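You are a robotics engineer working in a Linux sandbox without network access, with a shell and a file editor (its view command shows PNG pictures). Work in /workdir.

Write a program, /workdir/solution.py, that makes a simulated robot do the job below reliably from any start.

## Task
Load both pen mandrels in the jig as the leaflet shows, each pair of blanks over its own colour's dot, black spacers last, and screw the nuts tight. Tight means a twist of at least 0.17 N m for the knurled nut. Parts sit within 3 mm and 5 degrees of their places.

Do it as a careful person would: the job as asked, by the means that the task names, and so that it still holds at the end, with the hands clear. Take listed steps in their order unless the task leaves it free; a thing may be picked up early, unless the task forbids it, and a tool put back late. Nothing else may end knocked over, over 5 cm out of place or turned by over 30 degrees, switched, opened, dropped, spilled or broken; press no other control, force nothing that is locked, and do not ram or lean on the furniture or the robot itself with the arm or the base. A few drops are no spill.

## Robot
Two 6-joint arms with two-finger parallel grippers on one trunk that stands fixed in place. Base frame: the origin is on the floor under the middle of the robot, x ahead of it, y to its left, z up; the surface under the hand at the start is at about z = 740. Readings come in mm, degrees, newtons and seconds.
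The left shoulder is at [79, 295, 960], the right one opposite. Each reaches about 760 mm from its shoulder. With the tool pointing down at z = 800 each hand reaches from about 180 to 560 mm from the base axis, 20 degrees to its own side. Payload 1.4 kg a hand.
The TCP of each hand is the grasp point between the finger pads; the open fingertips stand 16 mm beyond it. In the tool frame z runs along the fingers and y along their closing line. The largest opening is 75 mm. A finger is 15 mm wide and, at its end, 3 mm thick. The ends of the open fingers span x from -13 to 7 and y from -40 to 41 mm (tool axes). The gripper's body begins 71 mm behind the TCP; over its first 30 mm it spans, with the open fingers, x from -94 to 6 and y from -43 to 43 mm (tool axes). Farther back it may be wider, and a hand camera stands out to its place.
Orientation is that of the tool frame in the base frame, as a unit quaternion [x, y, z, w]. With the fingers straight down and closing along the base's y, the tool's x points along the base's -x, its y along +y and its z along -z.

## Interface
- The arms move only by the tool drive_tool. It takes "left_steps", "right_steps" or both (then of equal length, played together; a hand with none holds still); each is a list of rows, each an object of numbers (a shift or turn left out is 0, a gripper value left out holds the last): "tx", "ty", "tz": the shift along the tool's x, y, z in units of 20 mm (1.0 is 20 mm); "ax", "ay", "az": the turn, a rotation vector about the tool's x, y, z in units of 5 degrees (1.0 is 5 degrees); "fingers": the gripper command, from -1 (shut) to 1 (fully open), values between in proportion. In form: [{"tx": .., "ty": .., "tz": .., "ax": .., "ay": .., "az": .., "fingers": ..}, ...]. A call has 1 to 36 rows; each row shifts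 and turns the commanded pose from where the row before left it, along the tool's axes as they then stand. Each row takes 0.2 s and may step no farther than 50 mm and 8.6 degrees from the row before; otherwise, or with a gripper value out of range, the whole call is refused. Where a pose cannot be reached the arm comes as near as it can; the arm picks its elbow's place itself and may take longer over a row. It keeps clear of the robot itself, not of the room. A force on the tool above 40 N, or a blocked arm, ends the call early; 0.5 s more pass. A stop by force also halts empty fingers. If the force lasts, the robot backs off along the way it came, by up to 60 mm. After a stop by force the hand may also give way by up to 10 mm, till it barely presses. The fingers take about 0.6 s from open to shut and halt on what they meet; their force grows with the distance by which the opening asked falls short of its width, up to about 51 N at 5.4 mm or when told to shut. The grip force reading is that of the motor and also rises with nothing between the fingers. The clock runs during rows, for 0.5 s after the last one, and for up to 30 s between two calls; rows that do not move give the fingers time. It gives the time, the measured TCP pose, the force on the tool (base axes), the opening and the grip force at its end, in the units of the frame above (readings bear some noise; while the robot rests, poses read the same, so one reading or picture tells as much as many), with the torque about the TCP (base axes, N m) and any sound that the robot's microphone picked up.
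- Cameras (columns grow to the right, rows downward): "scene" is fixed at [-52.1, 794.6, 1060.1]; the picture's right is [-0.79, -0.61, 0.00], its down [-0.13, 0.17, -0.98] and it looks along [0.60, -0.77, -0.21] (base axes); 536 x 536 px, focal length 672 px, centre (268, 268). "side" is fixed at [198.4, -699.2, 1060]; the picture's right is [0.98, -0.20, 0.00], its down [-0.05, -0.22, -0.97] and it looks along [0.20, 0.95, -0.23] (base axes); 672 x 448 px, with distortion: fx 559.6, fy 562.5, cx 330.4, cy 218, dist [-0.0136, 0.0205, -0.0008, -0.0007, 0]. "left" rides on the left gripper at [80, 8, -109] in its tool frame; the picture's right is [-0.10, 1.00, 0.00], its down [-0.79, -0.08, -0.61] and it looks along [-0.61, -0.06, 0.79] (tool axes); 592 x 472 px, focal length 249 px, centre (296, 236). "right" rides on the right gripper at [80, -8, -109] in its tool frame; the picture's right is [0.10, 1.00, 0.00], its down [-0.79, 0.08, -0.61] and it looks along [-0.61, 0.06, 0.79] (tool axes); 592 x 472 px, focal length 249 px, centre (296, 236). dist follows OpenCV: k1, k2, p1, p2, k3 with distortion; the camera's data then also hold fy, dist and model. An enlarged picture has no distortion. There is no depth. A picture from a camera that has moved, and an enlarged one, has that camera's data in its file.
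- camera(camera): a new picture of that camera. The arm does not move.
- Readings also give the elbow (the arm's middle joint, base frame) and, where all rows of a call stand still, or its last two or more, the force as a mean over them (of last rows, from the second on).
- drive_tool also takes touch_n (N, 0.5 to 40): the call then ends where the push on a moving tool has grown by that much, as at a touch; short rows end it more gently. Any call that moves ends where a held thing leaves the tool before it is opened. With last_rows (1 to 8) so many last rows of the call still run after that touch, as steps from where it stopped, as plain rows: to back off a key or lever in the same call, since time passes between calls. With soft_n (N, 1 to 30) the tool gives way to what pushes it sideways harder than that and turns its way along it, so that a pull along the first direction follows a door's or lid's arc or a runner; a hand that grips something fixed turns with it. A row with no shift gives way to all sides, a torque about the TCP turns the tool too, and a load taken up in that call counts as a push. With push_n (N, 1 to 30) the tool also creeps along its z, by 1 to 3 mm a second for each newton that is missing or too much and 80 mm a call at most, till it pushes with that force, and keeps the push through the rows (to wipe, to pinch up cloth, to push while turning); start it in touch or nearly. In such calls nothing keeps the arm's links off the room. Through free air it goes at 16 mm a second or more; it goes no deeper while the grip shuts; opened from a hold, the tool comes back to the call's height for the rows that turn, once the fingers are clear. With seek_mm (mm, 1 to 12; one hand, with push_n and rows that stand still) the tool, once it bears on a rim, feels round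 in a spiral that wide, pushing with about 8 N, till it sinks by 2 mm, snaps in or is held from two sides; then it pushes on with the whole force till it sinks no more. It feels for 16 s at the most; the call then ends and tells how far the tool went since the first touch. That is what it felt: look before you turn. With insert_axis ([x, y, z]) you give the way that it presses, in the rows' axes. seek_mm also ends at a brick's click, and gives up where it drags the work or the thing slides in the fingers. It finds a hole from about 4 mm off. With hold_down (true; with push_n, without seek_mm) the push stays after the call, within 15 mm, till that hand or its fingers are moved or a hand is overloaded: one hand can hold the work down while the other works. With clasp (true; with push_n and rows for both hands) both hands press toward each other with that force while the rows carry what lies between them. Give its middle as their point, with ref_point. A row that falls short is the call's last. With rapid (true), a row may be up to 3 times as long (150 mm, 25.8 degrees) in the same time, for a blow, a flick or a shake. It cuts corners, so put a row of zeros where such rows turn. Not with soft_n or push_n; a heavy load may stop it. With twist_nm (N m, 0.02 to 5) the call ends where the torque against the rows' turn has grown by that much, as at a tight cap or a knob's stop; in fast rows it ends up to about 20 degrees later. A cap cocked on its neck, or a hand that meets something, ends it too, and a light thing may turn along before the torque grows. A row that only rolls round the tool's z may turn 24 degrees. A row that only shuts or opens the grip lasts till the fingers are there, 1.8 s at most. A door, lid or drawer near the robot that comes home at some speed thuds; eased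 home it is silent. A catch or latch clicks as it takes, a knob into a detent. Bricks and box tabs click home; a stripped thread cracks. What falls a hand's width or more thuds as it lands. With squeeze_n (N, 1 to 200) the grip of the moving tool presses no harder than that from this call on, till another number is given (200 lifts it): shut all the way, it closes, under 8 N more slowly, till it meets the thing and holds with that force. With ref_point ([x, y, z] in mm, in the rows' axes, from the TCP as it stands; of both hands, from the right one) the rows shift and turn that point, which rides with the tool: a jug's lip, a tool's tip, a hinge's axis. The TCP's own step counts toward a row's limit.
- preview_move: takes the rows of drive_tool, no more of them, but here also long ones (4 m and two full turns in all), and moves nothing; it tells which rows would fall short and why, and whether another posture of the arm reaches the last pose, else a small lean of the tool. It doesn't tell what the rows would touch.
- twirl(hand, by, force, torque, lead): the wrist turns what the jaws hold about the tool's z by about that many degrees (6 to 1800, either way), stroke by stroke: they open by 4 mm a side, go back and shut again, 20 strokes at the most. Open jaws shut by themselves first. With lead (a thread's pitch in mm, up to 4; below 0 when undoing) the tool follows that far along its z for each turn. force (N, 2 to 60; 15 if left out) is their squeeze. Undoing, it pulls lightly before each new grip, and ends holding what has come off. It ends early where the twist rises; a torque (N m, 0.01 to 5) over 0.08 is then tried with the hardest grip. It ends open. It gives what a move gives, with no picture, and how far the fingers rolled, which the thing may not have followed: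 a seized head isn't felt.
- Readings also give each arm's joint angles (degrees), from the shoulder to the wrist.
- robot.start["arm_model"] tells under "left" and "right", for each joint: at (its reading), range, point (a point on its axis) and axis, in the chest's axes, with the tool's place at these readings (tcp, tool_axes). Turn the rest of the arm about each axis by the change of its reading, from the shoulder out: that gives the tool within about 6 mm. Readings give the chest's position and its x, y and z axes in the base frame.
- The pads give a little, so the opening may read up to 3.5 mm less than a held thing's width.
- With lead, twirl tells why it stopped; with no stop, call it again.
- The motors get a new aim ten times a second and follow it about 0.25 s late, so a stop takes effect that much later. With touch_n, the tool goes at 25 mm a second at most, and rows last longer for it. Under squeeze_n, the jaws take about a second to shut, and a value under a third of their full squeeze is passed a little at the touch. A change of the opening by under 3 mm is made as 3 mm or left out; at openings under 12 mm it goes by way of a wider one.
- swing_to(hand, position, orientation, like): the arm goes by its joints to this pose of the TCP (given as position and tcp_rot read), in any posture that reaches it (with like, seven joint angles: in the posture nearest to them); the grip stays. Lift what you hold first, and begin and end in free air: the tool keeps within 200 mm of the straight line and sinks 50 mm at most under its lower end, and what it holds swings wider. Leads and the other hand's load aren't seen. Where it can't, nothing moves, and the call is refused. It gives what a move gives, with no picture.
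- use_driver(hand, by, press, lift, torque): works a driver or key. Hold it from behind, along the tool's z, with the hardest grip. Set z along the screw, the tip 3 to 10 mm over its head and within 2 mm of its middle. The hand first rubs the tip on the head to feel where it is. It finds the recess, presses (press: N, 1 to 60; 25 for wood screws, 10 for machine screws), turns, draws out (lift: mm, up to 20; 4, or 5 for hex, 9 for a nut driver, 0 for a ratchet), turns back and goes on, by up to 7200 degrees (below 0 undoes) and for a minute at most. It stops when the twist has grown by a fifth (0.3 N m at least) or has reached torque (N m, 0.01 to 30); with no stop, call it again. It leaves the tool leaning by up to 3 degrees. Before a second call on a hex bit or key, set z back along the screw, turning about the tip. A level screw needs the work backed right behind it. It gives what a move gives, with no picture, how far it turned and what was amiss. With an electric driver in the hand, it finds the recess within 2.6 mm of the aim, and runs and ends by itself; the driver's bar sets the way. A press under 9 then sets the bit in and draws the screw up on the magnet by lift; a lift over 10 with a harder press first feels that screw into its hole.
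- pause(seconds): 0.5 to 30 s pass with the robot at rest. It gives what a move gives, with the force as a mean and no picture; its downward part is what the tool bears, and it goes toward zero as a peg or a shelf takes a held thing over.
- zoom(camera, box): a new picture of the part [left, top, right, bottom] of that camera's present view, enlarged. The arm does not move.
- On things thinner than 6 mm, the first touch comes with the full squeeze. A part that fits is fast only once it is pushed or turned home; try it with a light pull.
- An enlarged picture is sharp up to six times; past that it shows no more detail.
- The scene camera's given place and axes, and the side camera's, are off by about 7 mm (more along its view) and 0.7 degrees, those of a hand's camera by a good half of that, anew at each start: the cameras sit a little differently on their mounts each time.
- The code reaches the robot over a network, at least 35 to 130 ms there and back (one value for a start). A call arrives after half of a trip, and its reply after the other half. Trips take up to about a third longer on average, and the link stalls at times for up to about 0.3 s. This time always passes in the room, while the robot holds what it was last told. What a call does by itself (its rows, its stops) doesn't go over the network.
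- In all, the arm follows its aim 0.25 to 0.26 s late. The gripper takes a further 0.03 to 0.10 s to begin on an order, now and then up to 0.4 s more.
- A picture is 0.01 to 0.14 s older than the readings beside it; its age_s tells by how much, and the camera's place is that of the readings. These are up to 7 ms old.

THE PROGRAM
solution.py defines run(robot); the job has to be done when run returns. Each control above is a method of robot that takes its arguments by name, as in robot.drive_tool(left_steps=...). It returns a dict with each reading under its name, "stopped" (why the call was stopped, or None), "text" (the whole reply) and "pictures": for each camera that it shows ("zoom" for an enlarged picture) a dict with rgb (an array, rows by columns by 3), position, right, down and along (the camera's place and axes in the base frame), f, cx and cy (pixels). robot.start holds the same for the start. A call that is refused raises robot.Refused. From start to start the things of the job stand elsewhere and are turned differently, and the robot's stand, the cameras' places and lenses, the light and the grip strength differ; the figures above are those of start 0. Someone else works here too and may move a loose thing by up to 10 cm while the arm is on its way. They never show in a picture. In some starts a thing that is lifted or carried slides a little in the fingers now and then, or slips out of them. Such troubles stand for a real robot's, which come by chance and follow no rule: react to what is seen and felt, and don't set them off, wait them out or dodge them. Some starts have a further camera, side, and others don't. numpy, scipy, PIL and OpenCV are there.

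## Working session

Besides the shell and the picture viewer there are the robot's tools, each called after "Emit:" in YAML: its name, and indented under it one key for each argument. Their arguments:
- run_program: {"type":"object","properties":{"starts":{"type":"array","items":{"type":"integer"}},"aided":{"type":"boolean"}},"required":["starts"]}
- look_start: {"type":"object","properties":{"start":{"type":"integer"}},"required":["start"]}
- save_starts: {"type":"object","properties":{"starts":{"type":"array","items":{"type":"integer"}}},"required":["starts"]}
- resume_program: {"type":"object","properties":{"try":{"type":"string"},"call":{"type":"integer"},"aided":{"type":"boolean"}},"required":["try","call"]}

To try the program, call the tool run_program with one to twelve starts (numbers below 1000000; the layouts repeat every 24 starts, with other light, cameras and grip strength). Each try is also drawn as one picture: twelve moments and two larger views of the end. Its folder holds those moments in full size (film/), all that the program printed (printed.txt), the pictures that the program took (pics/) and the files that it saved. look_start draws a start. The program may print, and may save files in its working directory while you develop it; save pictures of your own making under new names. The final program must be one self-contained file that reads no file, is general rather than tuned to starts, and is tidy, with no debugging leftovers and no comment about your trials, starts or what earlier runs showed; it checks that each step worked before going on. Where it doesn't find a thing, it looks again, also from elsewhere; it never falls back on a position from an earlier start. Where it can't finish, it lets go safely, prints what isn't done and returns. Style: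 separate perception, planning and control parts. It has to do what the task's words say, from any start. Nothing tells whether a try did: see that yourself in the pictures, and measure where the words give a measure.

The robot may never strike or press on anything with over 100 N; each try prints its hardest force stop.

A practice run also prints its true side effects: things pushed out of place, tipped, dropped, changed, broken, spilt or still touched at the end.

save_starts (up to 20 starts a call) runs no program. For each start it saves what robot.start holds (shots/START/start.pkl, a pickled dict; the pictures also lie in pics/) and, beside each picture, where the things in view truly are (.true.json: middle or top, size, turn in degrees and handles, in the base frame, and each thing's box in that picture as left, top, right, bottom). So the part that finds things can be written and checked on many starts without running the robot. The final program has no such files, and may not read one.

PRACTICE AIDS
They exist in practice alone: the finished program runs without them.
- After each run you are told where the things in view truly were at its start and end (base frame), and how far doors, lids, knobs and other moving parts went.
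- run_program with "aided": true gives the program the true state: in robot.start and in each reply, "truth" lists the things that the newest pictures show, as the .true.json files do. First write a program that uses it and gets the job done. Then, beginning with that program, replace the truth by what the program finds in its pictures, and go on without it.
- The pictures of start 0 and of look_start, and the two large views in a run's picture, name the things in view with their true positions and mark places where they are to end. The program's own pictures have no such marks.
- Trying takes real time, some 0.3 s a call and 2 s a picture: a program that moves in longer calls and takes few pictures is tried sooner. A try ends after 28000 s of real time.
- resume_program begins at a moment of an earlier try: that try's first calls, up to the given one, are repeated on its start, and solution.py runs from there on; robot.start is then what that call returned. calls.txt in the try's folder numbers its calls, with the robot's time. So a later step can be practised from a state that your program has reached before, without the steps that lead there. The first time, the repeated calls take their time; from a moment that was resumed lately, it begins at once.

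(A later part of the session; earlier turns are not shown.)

Emit:
run_program:
  starts: [4,6,7,8,9,10,11,12,13,14,15,16]

```text
start 4: the program ran to its end; ended at 1972 s after 1006 calls; force stops 0; side effects: none; picture: runs/036_start4/film.png
truly, at the start (base frame, mm): pen mandrel middle [626.0, -202.0, 871.0], turned -135.0 degrees; steel bushing middle [580.0, -424.0, 745.0], turned -26.0 degrees; purple pen blank middle [337.0, -336.0, 765.0], turned -70.0 degrees; brass bushing middle [433.0, -528.0, 746.0], turned 165.0 degrees; purple pen blank middle [396.0, -169.0, 765.0], turned -123.0 degrees; steel bushing middle [306.0, -609.0, 745.0], turned -179.0 degrees; black spacer middle [242.0, -305.0, 748.0], turned -176.0 degrees; pen mandrel middle [675.0, -250.0, 871.0], turned -135.0 degrees; steel bushing middle [354.0, -463.0, 745.0], turned -74.0 degrees; yellow pen blank middle [395.0, -575.0, 765.0], turned 126.0 degrees; brass bushing middle [421.0, -265.0, 746.0], turned -164.0 degrees; yellow pen blank middle [423.0, -124.0, 765.0], turned 116.0 degrees; steel bushing middle [334.0, -491.0, 745.0], turned -65.0 degrees; black spacer middle [354.0, -292.0, 748.0], turned -80.0 degrees; knurled nut middle [301.0, -549.0, 745.0], turned -99.0 degrees; knurled nut middle [493.0, -462.0, 745.0], turned 28.0 degrees
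truly, at the end (base frame, mm): pen mandrel middle [491.0, -343.0, 870.0], turned -139.0 degrees; steel bushing middle [414.0, -421.0, 829.0], turned -37.0 degrees; purple pen blank middle [491.0, -343.0, 922.0], turned -51.0 degrees; brass bushing middle [491.0, -343.0, 891.0], turned 174.0 degrees; purple pen blank middle [491.0, -343.0, 860.0], turned 130.0 degrees; steel bushing middle [491.0, -343.0, 829.0], turned -139.0 degrees; black spacer middle [414.0, -421.0, 966.0], turned -127.0 degrees; pen mandrel middle [414.0, -421.0, 871.0], turned -136.0 degrees; steel bushing middle [414.0, -421.0, 952.0], turned -65.0 degrees; yellow pen blank middle [414.0, -421.0, 860.0], turned 132.0 degrees; brass bushing middle [414.0, -421.0, 891.0], turned -109.0 degrees; yellow pen blank middle [414.0, -421.0, 922.0], turned 40.0 degrees; steel bushing middle [491.0, -343.0, 952.0], turned -35.0 degrees; black spacer middle [491.0, -343.0, 966.0], turned -131.0 degrees; knurled nut middle [491.0, -343.0, 979.0], turned -51.0 degrees; knurled nut middle [414.0, -421.0, 979.0], turned -28.0 degrees
Setback: the fingers did not close on the brass as they should.
Both mandrels are loaded and their nuts are tight.
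calls 1006 t 1972 real 1025 [8, 8] [True, True]

start 6: the program ran to its end; ended at 2203 s after 1205 calls; force stops 0; side effects: none; picture: runs/036_start6/film.png
truly, at the start (base frame, mm): pen mandrel middle [486.0, 200.0, 871.0], turned -90.0 degrees; steel bushing middle [524.0, 82.0, 745.0], turned 88.0 degrees; purple pen blank middle [477.0, 96.0, 765.0], turned 114.0 degrees; brass bushing middle [502.0, -295.0, 746.0], turned -108.0 degrees; purple pen blank middle [567.0, 129.0, 765.0], turned 46.0 degrees; steel bushing middle [618.0, -116.0, 745.0], turned 176.0 degrees; black spacer middle [363.0, -209.0, 748.0], turned 107.0 degrees; pen mandrel middle [554.0, 200.0, 871.0], turned -90.0 degrees; steel bushing middle [648.0, -231.0, 745.0], turned 158.0 degrees; yellow pen blank middle [297.0, -7.0, 765.0], turned -131.0 degrees; brass bushing middle [576.0, -170.0, 746.0], turned -72.0 degrees; yellow pen blank middle [423.0, 245.0, 765.0], turned -94.0 degrees; steel bushing middle [417.0, -174.0, 745.0], turned -51.0 degrees; black spacer middle [584.0, -41.0, 748.0], turned 139.0 degrees; knurled nut middle [362.0, -141.0, 745.0], turned 120.0 degrees; knurled nut middle [394.0, -55.0, 745.0], turned 96.0 degrees
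truly, at the end (base frame, mm): pen mandrel middle [490.0, 5.0, 871.0], turned -93.0 degrees; steel bushing middle [490.0, 5.0, 952.0], turned 70.0 degrees; purple pen blank middle [490.0, 5.0, 860.0], turned 86.0 degrees; brass bushing middle [490.0, -105.0, 891.0], turned -94.0 degrees; purple pen blank middle [490.0, 5.0, 922.0], turned 84.0 degrees; steel bushing middle [490.0, 5.0, 829.0], turned 177.0 degrees; black spacer middle [490.0, -105.0, 966.0], turned 101.0 degrees; pen mandrel middle [490.0, -105.0, 871.0], turned -153.0 degrees; steel bushing middle [490.0, -105.0, 952.0], turned 164.0 degrees; yellow pen blank middle [490.0, -105.0, 860.0], turned 174.0 degrees; brass bushing middle [490.0, 5.0, 891.0], turned -75.0 degrees; yellow pen blank middle [490.0, -105.0, 922.0], turned -7.0 degrees; steel bushing middle [490.0, -105.0, 829.0], turned -49.0 degrees; black spacer middle [490.0, 5.0, 966.0], turned 79.0 degrees; knurled nut middle [490.0, -105.0, 979.0], turned 113.0 degrees; knurled nut middle [490.0, 5.0, 979.0], turned 113.0 degrees
Setback: the mandrel is not seen where it should be.
Setback: the right arm can't reach its goal.
Setback: the spacer is not seen where it should be.
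Both mandrels are loaded and their nuts are tight.
calls 1205 t 2202 real 1138 [8, 8] [True, True]

start 7: the program ran to its end; ended at 1872 s after 1033 calls; force stops 0; side effects: none; picture: runs/036_start7/film.png
truly, at the start (base frame, mm): pen mandrel middle [436.0, 200.0, 871.0], turned -90.0 degrees; steel bushing middle [564.0, -232.0, 745.0], turned 40.0 degrees; purple pen blank middle [298.0, 67.0, 765.0], turned 80.0 degrees; brass bushing middle [528.0, 49.0, 746.0], turned 37.0 degrees; purple pen blank middle [341.0, -163.0, 765.0], turned -99.0 degrees; steel bushing middle [248.0, 154.0, 745.0], turned 144.0 degrees; black spacer middle [351.0, -307.0, 748.0], turned 100.0 degrees; pen mandrel middle [504.0, 200.0, 871.0], turned -90.0 degrees; steel bushing middle [299.0, -27.0, 745.0], turned -40.0 degrees; yellow pen blank middle [293.0, 114.0, 765.0], turned 123.0 degrees; brass bushing middle [304.0, -302.0, 746.0], turned -123.0 degrees; yellow pen blank middle [544.0, -20.0, 765.0], turned 178.0 degrees; steel bushing middle [286.0, -78.0, 745.0], turned -7.0 degrees; black spacer middle [352.0, -119.0, 748.0], turned 58.0 degrees; knurled nut middle [258.0, -118.0, 745.0], turned 78.0 degrees; knurled nut middle [523.0, -178.0, 745.0], turned 153.0 degrees
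truly, at the end (base frame, mm): pen mandrel middle [440.0, -105.0, 871.0], turned -148.0 degrees; steel bushing middle [440.0, -105.0, 829.0], turned 48.0 degrees; purple pen blank middle [298.0, 67.0, 765.0], turned 80.0 degrees; brass bushing middle [528.0, 49.0, 746.0], turned 37.0 degrees; purple pen blank middle [341.0, -163.0, 765.0], turned -99.0 degrees; steel bushing middle [248.0, 154.0, 745.0], turned 144.0 degrees; black spacer middle [351.0, -307.0, 748.0], turned 100.0 degrees; pen mandrel middle [461.0, 85.0, 751.0], turned -17.0 degrees; steel bushing middle [260.0, -49.0, 746.0], turned -36.0 degrees; yellow pen blank middle [293.0, 114.0, 765.0], turned 123.0 degrees; brass bushing middle [304.0, -302.0, 746.0], turned -123.0 degrees; yellow pen blank middle [544.0, -20.0, 765.0], turned 178.0 degrees; steel bushing middle [299.0, -95.0, 745.0], turned 6.0 degrees; black spacer middle [352.0, -119.0, 748.0], turned 58.0 degrees; knurled nut middle [258.0, -118.0, 745.0], turned 78.0 degrees; knurled nut middle [523.0, -178.0, 745.0], turned 153.0 degrees
 not seen where it should be.
Setback: the mandrel is not seen where it should be.
Trying again: the mandrel is not seen where it should be.
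Trying again: the mandrel is not seen where it should be.
Setback: the mandrel is not seen where it should be.
Trying again: the mandrel is not seen where it should be.
Trying again: the mandrel is not seen where it should be.
Setback: the mandrel is not seen where it should be.
Trying again: the mandrel is not seen where it should be.
Trying again: the mandrel is not seen where it should be.
Setback: the mandrel is not seen where it should be.
Trying again: the mandrel is not seen where it should be.
Trying again: the mandrel is not seen where it should be.
Setback: the mandrel is not seen where it should be.
Trying again: the mandrel is not seen where it should be.
Trying again: the mandrel is not seen where it should be.
Setback: the mandrel is not seen where it should be.
Trying again: the mandrel is not seen where it should be.
Trying again: the mandrel is not seen where it should be.
Setback: the mandrel is not seen where it should be.
Trying again: the mandrel is not seen where it should be.
Trying again: the mandrel is not seen where it should be.
Setback: the mandrel is not seen where it should be.
Trying again: the mandrel is not seen where it should be.
Trying again: the mandrel is not seen where it should be.
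Setback: the mandrel is not seen where it should be.
Trying again: the mandrel is not seen where it should be.
Trying again: the mandrel is not seen where it should be.
Setback: the mandrel is not seen where it should be.
Trying again: the mandrel is not seen where it should be.
Trying again: the mandrel is not seen where it should be.
Setback: the mandrel is not seen where it should be.
Trying again: the mandrel is not seen where it should be.
Trying again: the mandrel is not seen where it should be.
Setback: the mandrel is not seen where it should be.
Setback: the right arm was stopped: stopped in row 29 (right hand): the held thing left the tool; the commanded pose is now the measured one.
Trying again: the mandrel is not seen where it should be.
Trying again: the mandrel is not seen where it should be.
Setback: the mandrel is not seen where it should be.
The job is not done: there were too many setbacks.
The purple side still lacks: steel, blank, brass, blank, steel, spacer, nut.
The yellow side still lacks: blank, brass, blank, steel, spacer, nut.
calls 1033 t 1872 real 837 [1, 2] [False, False]

start 8: the program ran to its end; ended at 2215 s after 1220 calls; force stops 0; side effects: none; picture: runs/036_start8/film.png
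truly, at the start (base frame, mm): pen mandrel middle [486.0, 300.0, 871.0], turned -90.0 degrees; steel bushing middle [415.0, -154.0, 745.0], turned 14.0 degrees; purple pen blank middle [299.0, 263.0, 765.0], turned 109.0 degrees; brass bushing middle [389.0, -201.0, 746.0], turned 128.0 degrees; purple pen blank middle [367.0, 84.0, 765.0], turned -121.0 degrees; steel bushing middle [574.0, 25.0, 745.0], turned 9.0 degrees; black spacer middle [296.0, -88.0, 748.0], turned 74.0 degrees; pen mandrel middle [554.0, 300.0, 871.0], turned -90.0 degrees; steel bushing middle [311.0, 155.0, 745.0], turned -104.0 degrees; yellow pen blank middle [508.0, 229.0, 765.0], turned 141.0 degrees; brass bushing middle [271.0, 113.0, 746.0], turned 21.0 degrees; yellow pen blank middle [456.0, 208.0, 765.0], turned 169.0 degrees; steel bushing middle [429.0, -66.0, 745.0], turned 129.0 degrees; black spacer middle [568.0, 125.0, 748.0], turned 112.0 degrees; knurled nut middle [498.0, -192.0, 745.0], turned -93.0 degrees; knurled nut middle [453.0, -125.0, 745.0], turned 83.0 degrees
truly, at the end (base frame, mm): pen mandrel middle [490.0, -5.0, 871.0], turned -153.0 degrees; steel bushing middle [490.0, -5.0, 829.0], turned 22.0 degrees; purple pen blank middle [490.0, 105.0, 922.0], turned 172.0 degrees; brass bushing middle [490.0, -5.0, 891.0], turned 139.0 degrees; purple pen blank middle [490.0, 105.0, 860.0], turned -95.0 degrees; steel bushing middle [490.0, 105.0, 952.0], turned -48.0 degrees; black spacer middle [490.0, 105.0, 966.0], turned 102.0 degrees; pen mandrel middle [490.0, 105.0, 871.0], turned -154.0 degrees; steel bushing middle [490.0, 105.0, 829.0], turned -69.0 degrees; yellow pen blank middle [490.0, -5.0, 860.0], turned 177.0 degrees; brass bushing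 middle [490.0, 105.0, 891.0], turned 76.0 degrees; yellow pen blank middle [490.0, -5.0, 922.0], turned 176.0 degrees; steel bushing middle [490.0, -5.0, 952.0], turned 114.0 degrees; black spacer middle [490.0, -4.0, 966.0], turned 170.0 degrees; knurled nut middle [490.0, -5.0, 979.0], turned -51.0 degrees; knurled nut middle [490.0, 105.0, 979.0], turned 120.0 degrees
Setback: the mandrel is not seen where it should be.
Both mandrels are loaded and their nuts are tight.
calls 1220 t 2215 real 1200 [8, 8] [True, True]

start 9: the program ran to its end; ended at 307 s after 160 calls; force stops 2, the hardest at 43 N; side effects: pm mandrel1 is still touched; picture: runs/036_start9/film.png
truly, at the start (base frame, mm): pen mandrel middle [486.0, 200.0, 871.0], turned -90.0 degrees; steel bushing middle [600.0, -50.0, 745.0], turned -65.0 degrees; purple pen blank middle [630.0, 288.0, 765.0], turned -79.0 degrees; brass bushing middle [530.0, -274.0, 746.0], turned -96.0 degrees; purple pen blank middle [320.0, 12.0, 765.0], turned 105.0 degrees; steel bushing middle [344.0, -29.0, 745.0], turned 119.0 degrees; black spacer middle [323.0, -229.0, 748.0], turned 116.0 degrees; pen mandrel middle [554.0, 200.0, 871.0], turned -90.0 degrees; steel bushing middle [296.0, -193.0, 745.0], turned 23.0 degrees; yellow pen blank middle [288.0, 149.0, 765.0], turned -87.0 degrees; brass bushing middle [408.0, 60.0, 746.0], turned 108.0 degrees; yellow pen blank middle [391.0, 246.0, 765.0], turned 153.0 degrees; steel bushing middle [373.0, -72.0, 745.0], turned 36.0 degrees; black spacer middle [561.0, 21.0, 748.0], turned -34.0 degrees; knurled nut middle [379.0, -139.0, 745.0], turned 88.0 degrees; knurled nut middle [675.0, -243.0, 745.0], turned -64.0 degrees
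truly, at the end (base frame, mm): pen mandrel middle [487.0, 204.0, 871.0], turned -90.0 degrees; steel bushing middle [600.0, -50.0, 745.0], turned -65.0 degrees; purple pen blank middle [630.0, 288.0, 765.0], turned -79.0 degrees; brass bushing middle [530.0, -274.0, 746.0], turned -96.0 degrees; purple pen blank middle [320.0, 12.0, 765.0], turned 105.0 degrees; steel bushing middle [344.0, -29.0, 745.0], turned 119.0 degrees; black spacer middle [323.0, -229.0, 748.0], turned 116.0 degrees; pen mandrel middle [490.0, 5.0, 871.0], turned -26.0 degrees; steel bushing middle [296.0, -193.0, 745.0], turned 23.0 degrees; yellow pen blank middle [288.0, 149.0, 765.0], turned -87.0 degrees; brass bushing middle [408.0, 60.0, 746.0], turned 108.0 degrees; yellow pen blank middle [391.0, 246.0, 765.0], turned 153.0 degrees; steel bushing middle [373.0, -72.0, 745.0], turned 36.0 degrees; black spacer middle [561.0, 21.0, 748.0], turned -34.0 degrees; knurled nut middle [379.0, -139.0, 745.0], turned 88.0 degrees; knurled nut middle [675.0, -243.0, 745.0], turned -64.0 degrees
Setback: the left arm was stopped: out of reach.
Setback: the mandrel is not seen where it should be.
Setback: the left arm was stopped: stopped in row 9 (left hand): the force on the tool passed its limit at 43 N (the readings are from after the stop); the commanded pose is now the measured one.
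Setback: the left arm was stopped: stopped in row 15 (left hand): the force on the tool passed its limit at 42 N (the readings are from after the stop); the commanded pose is now the measured one.
The job is not done: no hand can get at the next part.
The purple side still lacks: steel, blank, brass, blank, steel, spacer, nut.
The yellow side still lacks: mandrel, steel, blank, brass, blank, steel, spacer, nut.
calls 160 t 307 real 206 [1, 0] [False, False]

start 10: the program ran to its end; ended at 805 s after 406 calls; force stops 0; side effects: none; picture: runs/036_start10/film.png
truly, at the start (base frame, mm): pen mandrel middle [536.0, 300.0, 871.0], turned -90.0 degrees; steel bushing middle [412.0, -55.0, 745.0], turned 156.0 degrees; purple pen blank middle [391.0, 221.0, 765.0], turned -135.0 degrees; brass bushing middle [491.0, -121.0, 746.0], turned -13.0 degrees; purple pen blank middle [439.0, 342.0, 765.0], turned 117.0 degrees; steel bushing middle [397.0, -133.0, 745.0], turned -35.0 degrees; black spacer middle [458.0, -78.0, 748.0], turned -97.0 degrees; pen mandrel middle [604.0, 300.0, 871.0], turned -90.0 degrees; steel bushing middle [415.0, -17.0, 745.0], turned 154.0 degrees; yellow pen blank middle [381.0, 106.0, 765.0], turned -117.0 degrees; brass bushing middle [362.0, -123.0, 746.0], turned 67.0 degrees; yellow pen blank middle [377.0, 312.0, 765.0], turned -174.0 degrees; steel bushing middle [603.0, -93.0, 745.0], turned -145.0 degrees; black spacer middle [631.0, 54.0, 748.0], turned 119.0 degrees; knurled nut middle [434.0, -210.0, 745.0], turned -6.0 degrees; knurled nut middle [548.0, 211.0, 745.0], turned -123.0 degrees
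truly, at the end (base frame, mm): pen mandrel middle [504.0, 284.0, 797.0], turned -89.0 degrees; steel bushing middle [412.0, -55.0, 745.0], turned 156.0 degrees; purple pen blank middle [391.0, 221.0, 765.0], turned -135.0 degrees; brass bushing middle [491.0, -121.0, 746.0], turned -13.0 degrees; purple pen blank middle [440.0, 344.0, 765.0], turned 118.0 degrees; steel bushing middle [397.0, -133.0, 745.0], turned -35.0 degrees; black spacer middle [458.0, -78.0, 748.0], turned -97.0 degrees; pen mandrel middle [604.0, 300.0, 871.0], turned -90.0 degrees; steel bushing middle [415.0, -17.0, 745.0], turned 154.0 degrees; yellow pen blank middle [379.0, 105.0, 765.0], turned -120.0 degrees; brass bushing middle [362.0, -123.0, 746.0], turned 67.0 degrees; yellow pen blank middle [377.0, 312.0, 765.0], turned -174.0 degrees; steel bushing middle [603.0, -93.0, 745.0], turned -145.0 degrees; black spacer middle [381.0, 32.0, 748.0], turned 128.0 degrees; knurled nut middle [434.0, -210.0, 745.0], turned -6.0 degrees; knurled nut middle [548.0, 211.0, 745.0], turned -123.0 degrees
Trying again: the mandrel is not seen in the hand.
Trying again: the mandrel is not seen in the hand.
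Setback: the mandrel is not seen in the hand.
Setback: the mandrel is not seen where it should be.
Setback: the mandrel is not seen where it should be.
Setback: the mandrel is not seen where it should be.
Setback: the mandrel is not seen where it should be.
Setback: the mandrel is not seen where it should be.
Setback: the mandrel is not seen where it should be.
Setback: the mandrel is not seen where it should be.
Setback: the mandrel is not seen where it should be.
Setback: the mandrel is not seen where it should be.
Setback: the mandrel is not seen where it should be.
Setback: the mandrel is not seen where it should be.
Setback: the mandrel is not seen where it should be.
Setback: the mandrel is not seen where it should be.
Setback: the mandrel is not seen where it should be.
Setback: the mandrel is not seen where it should be.
Setback: the mandrel is not seen where it should be.
Setback: the mandrel is not seen where it should be.
Setback: the mandrel is not seen where it should be.
Setback: the mandrel is not seen where it should be.
Setback: the mandrel is not seen where it should be.
The job is not done: there were too many setbacks.
The purple side still lacks: mandrel, steel, blank, brass, blank, steel, spacer, nut.
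The yellow side still lacks: mandrel, steel, blank, brass, blank, steel, spacer, nut.
calls 406 t 805 real 414 [0, 0] [False, False]

start 11: the program ran to its end; ended at 2014 s after 970 calls; force stops 0; side effects: none; picture: runs/036_start11/film.png
truly, at the start (base frame, mm): pen mandrel middle [436.0, 250.0, 871.0], turned -90.0 degrees; steel bushing middle [569.0, -19.0, 745.0], turned -83.0 degrees; purple pen blank middle [304.0, -138.0, 765.0], turned -109.0 degrees; brass bushing middle [232.0, -175.0, 746.0], turned -163.0 degrees; purple pen blank middle [504.0, 359.0, 765.0], turned 124.0 degrees; steel bushing middle [344.0, -231.0, 745.0], turned -106.0 degrees; black spacer middle [402.0, -216.0, 748.0], turned -76.0 degrees; pen mandrel middle [504.0, 250.0, 871.0], turned -90.0 degrees; steel bushing middle [360.0, 213.0, 745.0], turned -87.0 degrees; yellow pen blank middle [576.0, 324.0, 765.0], turned 21.0 degrees; brass bushing middle [330.0, -75.0, 746.0], turned 177.0 degrees; yellow pen blank middle [321.0, -16.0, 765.0], turned -30.0 degrees; steel bushing middle [490.0, -196.0, 745.0], turned 123.0 degrees; black spacer middle [531.0, -67.0, 748.0], turned -29.0 degrees; knurled nut middle [368.0, -122.0, 745.0], turned -87.0 degrees; knurled nut middle [595.0, -115.0, 745.0], turned -150.0 degrees
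truly, at the end (base frame, mm): pen mandrel middle [440.0, 55.0, 871.0], turned -94.0 degrees; steel bushing middle [440.0, 55.0, 952.0], turned -112.0 degrees; purple pen blank middle [440.0, 55.0, 860.0], turned -6.0 degrees; brass bushing middle [440.0, -55.0, 891.0], turned 147.0 degrees; purple pen blank middle [440.0, 55.0, 922.0], turned 84.0 degrees; steel bushing middle [440.0, -55.0, 952.0], turned -112.0 degrees; black spacer middle [440.0, -55.0, 966.0], turned -61.0 degrees; pen mandrel middle [440.0, -55.0, 870.0], turned -153.0 degrees; steel bushing middle [440.0, 55.0, 829.0], turned -101.0 degrees; yellow pen blank middle [440.0, -55.0, 922.0], turned 84.0 degrees; brass bushing middle [440.0, 55.0, 891.0], turned -168.0 degrees; yellow pen blank middle [440.0, -55.0, 860.0], turned -95.0 degrees; steel bushing middle [440.0, -55.0, 829.0], turned 144.0 degrees; black spacer middle [440.0, 55.0, 966.0], turned -86.0 degrees; knurled nut middle [440.0, -55.0, 979.0], turned -67.0 degrees; knurled nut middle [440.0, 55.0, 979.0], turned -144.0 degrees
Setback: the brass is not seen where it should be.
Setback: the right arm was stopped: stopped in row 8 (right hand): the held thing left the tool; the commanded pose is now the measured one.
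Both mandrels are loaded and their nuts are tight.
calls 970 t 2014 real 1039 [8, 8] [True, True]

start 12: the program ran to its end; ended at 2164 s after 1164 calls; force stops 0; side effects: none; picture: runs/036_start12/film.png
truly, at the start (base frame, mm): pen mandrel middle [436.0, 300.0, 871.0], turned -90.0 degrees; steel bushing middle [527.0, -157.0, 745.0], turned -134.0 degrees; purple pen blank middle [513.0, 191.0, 765.0], turned 94.0 degrees; brass bushing middle [574.0, -197.0, 746.0], turned 177.0 degrees; purple pen blank middle [582.0, 308.0, 765.0], turned -44.0 degrees; steel bushing middle [352.0, -192.0, 745.0], turned 113.0 degrees; black spacer middle [271.0, -55.0, 748.0], turned 129.0 degrees; pen mandrel middle [504.0, 300.0, 871.0], turned -90.0 degrees; steel bushing middle [557.0, 49.0, 745.0], turned 160.0 degrees; yellow pen blank middle [351.0, 98.0, 765.0], turned -129.0 degrees; brass bushing middle [558.0, 16.0, 746.0], turned 98.0 degrees; yellow pen blank middle [604.0, 253.0, 765.0], turned 179.0 degrees; steel bushing middle [243.0, 175.0, 745.0], turned 110.0 degrees; black spacer middle [264.0, 71.0, 748.0], turned -33.0 degrees; knurled nut middle [275.0, -187.0, 745.0], turned -4.0 degrees; knurled nut middle [401.0, -119.0, 745.0], turned -2.0 degrees
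truly, at the end (base frame, mm): pen mandrel middle [440.0, -5.0, 871.0], turned -154.0 degrees; steel bushing middle [440.0, -5.0, 829.0], turned -115.0 degrees; purple pen blank middle [440.0, 105.0, 860.0], turned 95.0 degrees; brass bushing middle [440.0, -5.0, 891.0], turned -165.0 degrees; purple pen blank middle [440.0, 105.0, 922.0], turned -3.0 degrees; steel bushing middle [440.0, -5.0, 952.0], turned 125.0 degrees; black spacer middle [440.0, -5.0, 966.0], turned 145.0 degrees; pen mandrel middle [440.0, 105.0, 871.0], turned -154.0 degrees; steel bushing middle [440.0, 105.0, 952.0], turned -147.0 degrees; yellow pen blank middle [440.0, -5.0, 860.0], turned -93.0 degrees; brass bushing middle [440.0, 105.0, 891.0], turned 86.0 degrees; yellow pen blank middle [440.0, -5.0, 922.0], turned 174.0 degrees; steel bushing middle [440.0, 105.0, 829.0], turned 73.0 degrees; black spacer middle [440.0, 105.0, 966.0], turned -62.0 degrees; knurled nut middle [440.0, 105.0, 979.0], turned 63.0 degrees; knurled nut middle [440.0, -5.0, 979.0], turned 17.0 degrees
Trying again: the mandrel is not seen where it should be.
Both mandrels are loaded and their nuts are tight.
calls 1164 t 2164 real 1189 [8, 8] [True, True]

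start 13: the program ran to its end; ended at 1734 s after 872 calls; force stops 0; side effects: none; picture: runs/036_start13/film.png
truly, at the start (base frame, mm): pen mandrel middle [436.0, 300.0, 871.0], turned -90.0 degrees; steel bushing middle [566.0, -8.0, 745.0], turned 2.0 degrees; purple pen blank middle [285.0, 242.0, 765.0], turned -133.0 degrees; brass bushing middle [355.0, -44.0, 746.0], turned -125.0 degrees; purple pen blank middle [230.0, 118.0, 765.0], turned 77.0 degrees; steel bushing middle [507.0, 19.0, 745.0], turned -53.0 degrees; black spacer middle [380.0, -225.0, 748.0], turned -82.0 degrees; pen mandrel middle [504.0, 300.0, 871.0], turned -90.0 degrees; steel bushing middle [302.0, -51.0, 745.0], turned -30.0 degrees; yellow pen blank middle [409.0, 191.0, 765.0], turned -66.0 degrees; brass bushing middle [289.0, 48.0, 746.0], turned 29.0 degrees; yellow pen blank middle [463.0, 211.0, 765.0], turned -138.0 degrees; steel bushing middle [416.0, -73.0, 745.0], turned -161.0 degrees; black spacer middle [338.0, 98.0, 748.0], turned 34.0 degrees; knurled nut middle [267.0, 2.0, 745.0], turned -86.0 degrees; knurled nut middle [605.0, -70.0, 745.0], turned -130.0 degrees
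truly, at the end (base frame, mm): pen mandrel middle [440.0, -5.0, 870.0], turned -154.0 degrees; steel bushing middle [440.0, -5.0, 952.0], turned -3.0 degrees; purple pen blank middle [440.0, 105.0, 922.0], turned -97.0 degrees; brass bushing middle [440.0, -5.0, 891.0], turned -128.0 degrees; purple pen blank middle [440.0, 105.0, 860.0], turned 178.0 degrees; steel bushing middle [440.0, 105.0, 952.0], turned -105.0 degrees; black spacer middle [440.0, -5.0, 966.0], turned -61.0 degrees; pen mandrel middle [440.0, 105.0, 870.0], turned -154.0 degrees; steel bushing middle [440.0, -5.0, 829.0], turned -42.0 degrees; yellow pen blank middle [440.0, -5.0, 860.0], turned -94.0 degrees; brass bushing middle [440.0, 105.0, 891.0], turned 43.0 degrees; yellow pen blank middle [440.0, -5.0, 922.0], turned -95.0 degrees; steel bushing middle [440.0, 105.0, 829.0], turned -158.0 degrees; black spacer middle [440.0, 105.0, 966.0], turned 29.0 degrees; knurled nut middle [440.0, 105.0, 979.0], turned -41.0 degrees; knurled nut middle [440.0, -5.0, 979.0], turned -111.0 degrees
Both mandrels are loaded and their nuts are tight.
calls 872 t 1734 real 939 [8, 8] [True, True]

start 14: the program ran to its end; ended at 3721 s after 1994 calls; force stops 0; side effects: none; picture: runs/036_start14/film.png
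truly, at the start (base frame, mm): pen mandrel middle [536.0, 300.0, 871.0], turned -90.0 degrees; steel bushing middle [619.0, -21.0, 745.0], turned -111.0 degrees; purple pen blank middle [389.0, 99.0, 765.0], turned -148.0 degrees; brass bushing middle [446.0, 132.0, 746.0], turned -156.0 degrees; purple pen blank middle [634.0, 128.0, 765.0], turned -169.0 degrees; steel bushing middle [449.0, 97.0, 745.0], turned 26.0 degrees; black spacer middle [384.0, -14.0, 748.0], turned -54.0 degrees; pen mandrel middle [604.0, 300.0, 871.0], turned -90.0 degrees; steel bushing middle [728.0, -180.0, 745.0], turned 34.0 degrees; yellow pen blank middle [438.0, 172.0, 765.0], turned -139.0 degrees; brass bushing middle [679.0, 67.0, 746.0], turned 155.0 degrees; yellow pen blank middle [661.0, 186.0, 765.0], turned -139.0 degrees; steel bushing middle [477.0, -166.0, 745.0], turned -174.0 degrees; black spacer middle [449.0, 247.0, 748.0], turned -73.0 degrees; knurled nut middle [360.0, -196.0, 745.0], turned -163.0 degrees; knurled nut middle [439.0, 24.0, 745.0], turned 132.0 degrees
truly, at the end (base frame, mm): pen mandrel middle [540.0, 105.0, 871.0], turned -90.0 degrees; steel bushing middle [619.0, -21.0, 745.0], turned -111.0 degrees; purple pen blank middle [540.0, 105.0, 860.0], turned -91.0 degrees; brass bushing middle [540.0, 105.0, 891.0], turned -157.0 degrees; purple pen blank middle [540.0, 105.0, 922.0], turned -90.0 degrees; steel bushing middle [406.0, 67.0, 746.0], turned -61.0 degrees; black spacer middle [384.0, -14.0, 748.0], turned -54.0 degrees; pen mandrel middle [540.0, -5.0, 871.0], turned -150.0 degrees; steel bushing middle [540.0, 105.0, 829.0], turned 112.0 degrees; yellow pen blank middle [540.0, -5.0, 860.0], turned -90.0 degrees; brass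 bushing middle [540.0, -5.0, 891.0], turned 147.0 degrees; yellow pen blank middle [540.0, -5.0, 922.0], turned -180.0 degrees; steel bushing middle [540.0, -5.0, 829.0], turned -163.0 degrees; black spacer middle [449.0, 247.0, 748.0], turned -73.0 degrees; knurled nut middle [360.0, -196.0, 745.0], turned -163.0 degrees; knurled nut middle [439.0, 24.0, 745.0], turned 132.0 degrees
Setback: the left arm was stopped: stopped in row 29 (left hand): the held thing left the tool; the commanded pose is now the measured one.
Setback: the steel is not seen where it should be.
Setback: the steel is not seen where it should be.
Setback: the brass is not seen where it should be.
Trying again: the brass does not go onto the rod.
Setback: the left arm can't reach its goal.
Setback: the left arm can't reach its goal.
Setback: the fingers did not close on the purple as they should.
Setback: the steel is not seen where it should be.
Setback: the fingers did not close on the steel as they should.
Setback: the steel is not seen where it should be.
Setback: the steel is not seen where it should be.
Setback: the steel is not seen where it should be.
Setback: the steel is not seen where it should be.
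Setback: the steel is not seen where it should be.
Setback: the steel is not seen where it should be.
Setback: the steel is not seen where it should be.
Setback: the steel is not seen where it should be.
Setback: the right arm was stopped: stopped in row 4 (right hand): the arm was blocked (hand on something outside); the commanded pose is now the measured one.
Setback: the steel is not seen where it should be.
Setback: the fingers did not close on the steel as they should.
Setback: the steel is not seen where it should be.
The job is not done: there were too many setbacks.
The purple side still lacks: steel, spacer, nut.
The yellow side still lacks: steel, spacer, nut.
calls 1994 t 3721 real 1544 [5, 5] [False, False]

start 15: the program ran to its end; ended at 238 s after 97 calls; force stops 0; side effects: none; picture: runs/036_start15/film.png
truly, at the start (base frame, mm): pen mandrel middle [436.0, 250.0, 871.0], turned -90.0 degrees; steel bushing middle [551.0, -278.0, 745.0], turned 105.0 degrees; purple pen blank middle [264.0, 226.0, 765.0], turned -60.0 degrees; brass bushing middle [588.0, 13.0, 746.0], turned 3.0 degrees; purple pen blank middle [421.0, 145.0, 765.0], turned -94.0 degrees; steel bushing middle [547.0, -233.0, 745.0], turned 108.0 degrees; black spacer middle [329.0, -251.0, 748.0], turned -16.0 degrees; pen mandrel middle [504.0, 250.0, 871.0], turned -90.0 degrees; steel bushing middle [228.0, -139.0, 745.0], turned 75.0 degrees; yellow pen blank middle [273.0, 149.0, 765.0], turned 177.0 degrees; brass bushing middle [291.0, -165.0, 746.0], turned -71.0 degrees; yellow pen blank middle [253.0, 18.0, 765.0], turned 53.0 degrees; steel bushing middle [558.0, -42.0, 745.0], turned 118.0 degrees; black spacer middle [305.0, -68.0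, 748.0], turned 45.0 degrees; knurled nut middle [290.0, -122.0, 745.0], turned -35.0 degrees; knurled nut middle [549.0, 38.0, 745.0], turned 98.0 degrees
truly, at the end (base frame, mm): pen mandrel middle [436.0, 250.0, 871.0], turned -90.0 degrees; steel bushing middle [551.0, -278.0, 745.0], turned 105.0 degrees; purple pen blank middle [264.0, 226.0, 765.0], turned -60.0 degrees; brass bushing middle [588.0, 13.0, 746.0], turned 3.0 degrees; purple pen blank middle [421.0, 145.0, 765.0], turned -94.0 degrees; steel bushing middle [547.0, -233.0, 745.0], turned 108.0 degrees; black spacer middle [329.0, -251.0, 748.0], turned -16.0 degrees; pen mandrel middle [504.0, 250.0, 871.0], turned -90.0 degrees; steel bushing middle [228.0, -139.0, 745.0], turned 75.0 degrees; yellow pen blank middle [273.0, 149.0, 765.0], turned 177.0 degrees; brass bushing middle [291.0, -165.0, 746.0], turned -71.0 degrees; yellow pen blank middle [253.0, 18.0, 765.0], turned 53.0 degrees; steel bushing middle [558.0, -42.0, 745.0], turned 118.0 degrees; black spacer middle [305.0, -68.0, 748.0], turned 45.0 degrees; knurled nut middle [290.0, -122.0, 745.0], turned -35.0 degrees; knurled nut middle [549.0, 38.0, 745.0], turned 98.0 degrees
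The job is not done: the left arm was stopped: out of reach.
calls 97 t 238 real 139 [] []

start 16: the program ran to its end; ended at 598 s after 587 calls; force stops 0; side effects: pm mandrel2 is still touched; pm mandrel2 does not stay where it was left; picture: runs/036_start16/film.png
truly, at the start (base frame, mm): pen mandrel middle [536.0, 350.0, 871.0], turned -90.0 degrees; steel bushing middle [380.0, -158.0, 745.0], turned 168.0 degrees; purple pen blank middle [404.0, 315.0, 765.0], turned -145.0 degrees; brass bushing middle [399.0, 95.0, 746.0], turned 40.0 degrees; purple pen blank middle [632.0, 152.0, 765.0], turned -136.0 degrees; steel bushing middle [410.0, 229.0, 745.0], turned 142.0 degrees; black spacer middle [449.0, 122.0, 748.0], turned 68.0 degrees; pen mandrel middle [604.0, 350.0, 871.0], turned -90.0 degrees; steel bushing middle [553.0, -23.0, 745.0], turned 70.0 degrees; yellow pen blank middle [625.0, 253.0, 765.0], turned 120.0 degrees; brass bushing middle [434.0, 5.0, 746.0], turned 107.0 degrees; yellow pen blank middle [476.0, 194.0, 765.0], turned -175.0 degrees; steel bushing middle [632.0, -97.0, 745.0], turned -82.0 degrees; black spacer middle [539.0, 208.0, 748.0], turned -32.0 degrees; knurled nut middle [380.0, 6.0, 745.0], turned 127.0 degrees; knurled nut middle [449.0, -110.0, 745.0], turned -55.0 degrees
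truly, at the end (base frame, mm): pen mandrel middle [540.0, 155.0, 871.0], turned -90.0 degrees; steel bushing middle [380.0, -158.0, 745.0], turned 168.0 degrees; purple pen blank middle [404.0, 315.0, 765.0], turned -145.0 degrees; brass bushing middle [399.0, 95.0, 746.0], turned 40.0 degrees; purple pen blank middle [632.0, 152.0, 765.0], turned -136.0 degrees; steel bushing middle [410.0, 229.0, 745.0], turned 142.0 degrees; black spacer middle [415.0, 91.0, 748.0], turned 32.0 degrees; pen mandrel middle [180.0, 492.0, 1003.0], turned -41.0 degrees; steel bushing middle [553.0, -23.0, 745.0], turned 70.0 degrees; yellow pen blank middle [625.0, 253.0, 765.0], turned 120.0 degrees; brass bushing middle [434.0, 5.0, 746.0], turned 107.0 degrees; yellow pen blank middle [476.0, 194.0, 765.0], turned -175.0 degrees; steel bushing middle [632.0, -97.0, 745.0], turned -82.0 degrees; black spacer middle [413.0, 172.0, 748.0], turned 6.0 degrees; knurled nut middle [380.0, 6.0, 745.0], turned 127.0 degrees; knurled nut middle [449.0, -110.0, 745.0], turned -55.0 degrees
Trying again: the mandrel is not seen in the hand.
Trying again: the mandrel is not seen in the hand.
Setback: the mandrel is not seen in the hand.
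Setback: the mandrel is not seen in the hand.
Setback: the mandrel is not seen in the hand.
Setback: the mandrel is not seen in the hand.
Setback: the mandrel is not seen in the hand.
Setback: the mandrel is not seen in the hand.
Setback: the mandrel is not seen in the hand.
Setback: the mandrel is not seen in the hand.
Setback: the mandrel is not seen in the hand.
Setback: the mandrel is not seen in the hand.
Setback: the mandrel is not seen in the hand.
Setback: the mandrel is not seen in the hand.
Setback: the mandrel is not seen in the hand.
Setback: the mandrel is not seen in the hand.
Setback: the mandrel is not seen in the hand.
Setback: the mandrel is not seen in the hand.
Setback: the mandrel is not seen in the hand.
Setback: the mandrel is not seen in the hand.
Setback: the mandrel is not seen in the hand.
Setback: the mandrel is not seen in the hand.
Setback: the mandrel is not seen in the hand.
The job is not done: there were too many setbacks.
The purple side still lacks: steel, blank, brass, blank, steel, spacer, nut.
The yellow side still lacks: mandrel, steel, blank, brass, blank, steel, spacer, nut.
calls 587 t 598 real 597 [1, 0] [False, False]
```

```bash
cd /workdir; ls; wc -l src/*; ls dev; ls -d tries/* 2>/dev/null | tail -20; cat dev/det.sh
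```

```text
dev
pics
runs
shots
solution.py
src
start0
   199 src/a_base.py
   679 src/b_perception.py
   213 src/c_calibration.py
   574 src/d_planning.py
   260 src/e_control.py
   139 src/f_survey.py
   370 src/g_skills.py
   111 src/h_job.py
  2545 total
base.py
build.py
det.sh
dry.py
dryall.sh
ds.py
ev_blank.py
ev_cases.py
ev_det.py
ev_floor.py
ev_fric.py
ev_hand.py
ev_lean.py
ev_loc.py
ev_map.py
ev_part.py
ev_plan.py
ev_play.py
ev_route.py
ev_see.py
ev_shape.py
ev_survey.py
ev_tip.py
ev_tip2.py
ev_why.py
hooks.py
kin.py
last.sh
lib.py
mont.py
per.py
pnp.pkl
routes.pkl
sh_survey.py
sub.py
x_full.py
x_hand.py
x_m1.py
x_m2.py
x_n1.py
x_play.py
x_pulse.py
x_settle.py
x_survey.py
x_sync.py
#!/bin/bash
grep -v '^ *\(File\|~\|\^\|raise\|<run\|self\.\|fix =\|found =\|return\|arm\.\|$\)' /workdir/runs/$1/detail.txt | sed 's/  */ /g; s/ lean 0.0 askew 0.0//; s/\[ /[/g; s/ \]/]/g' | cut -c1-150
```

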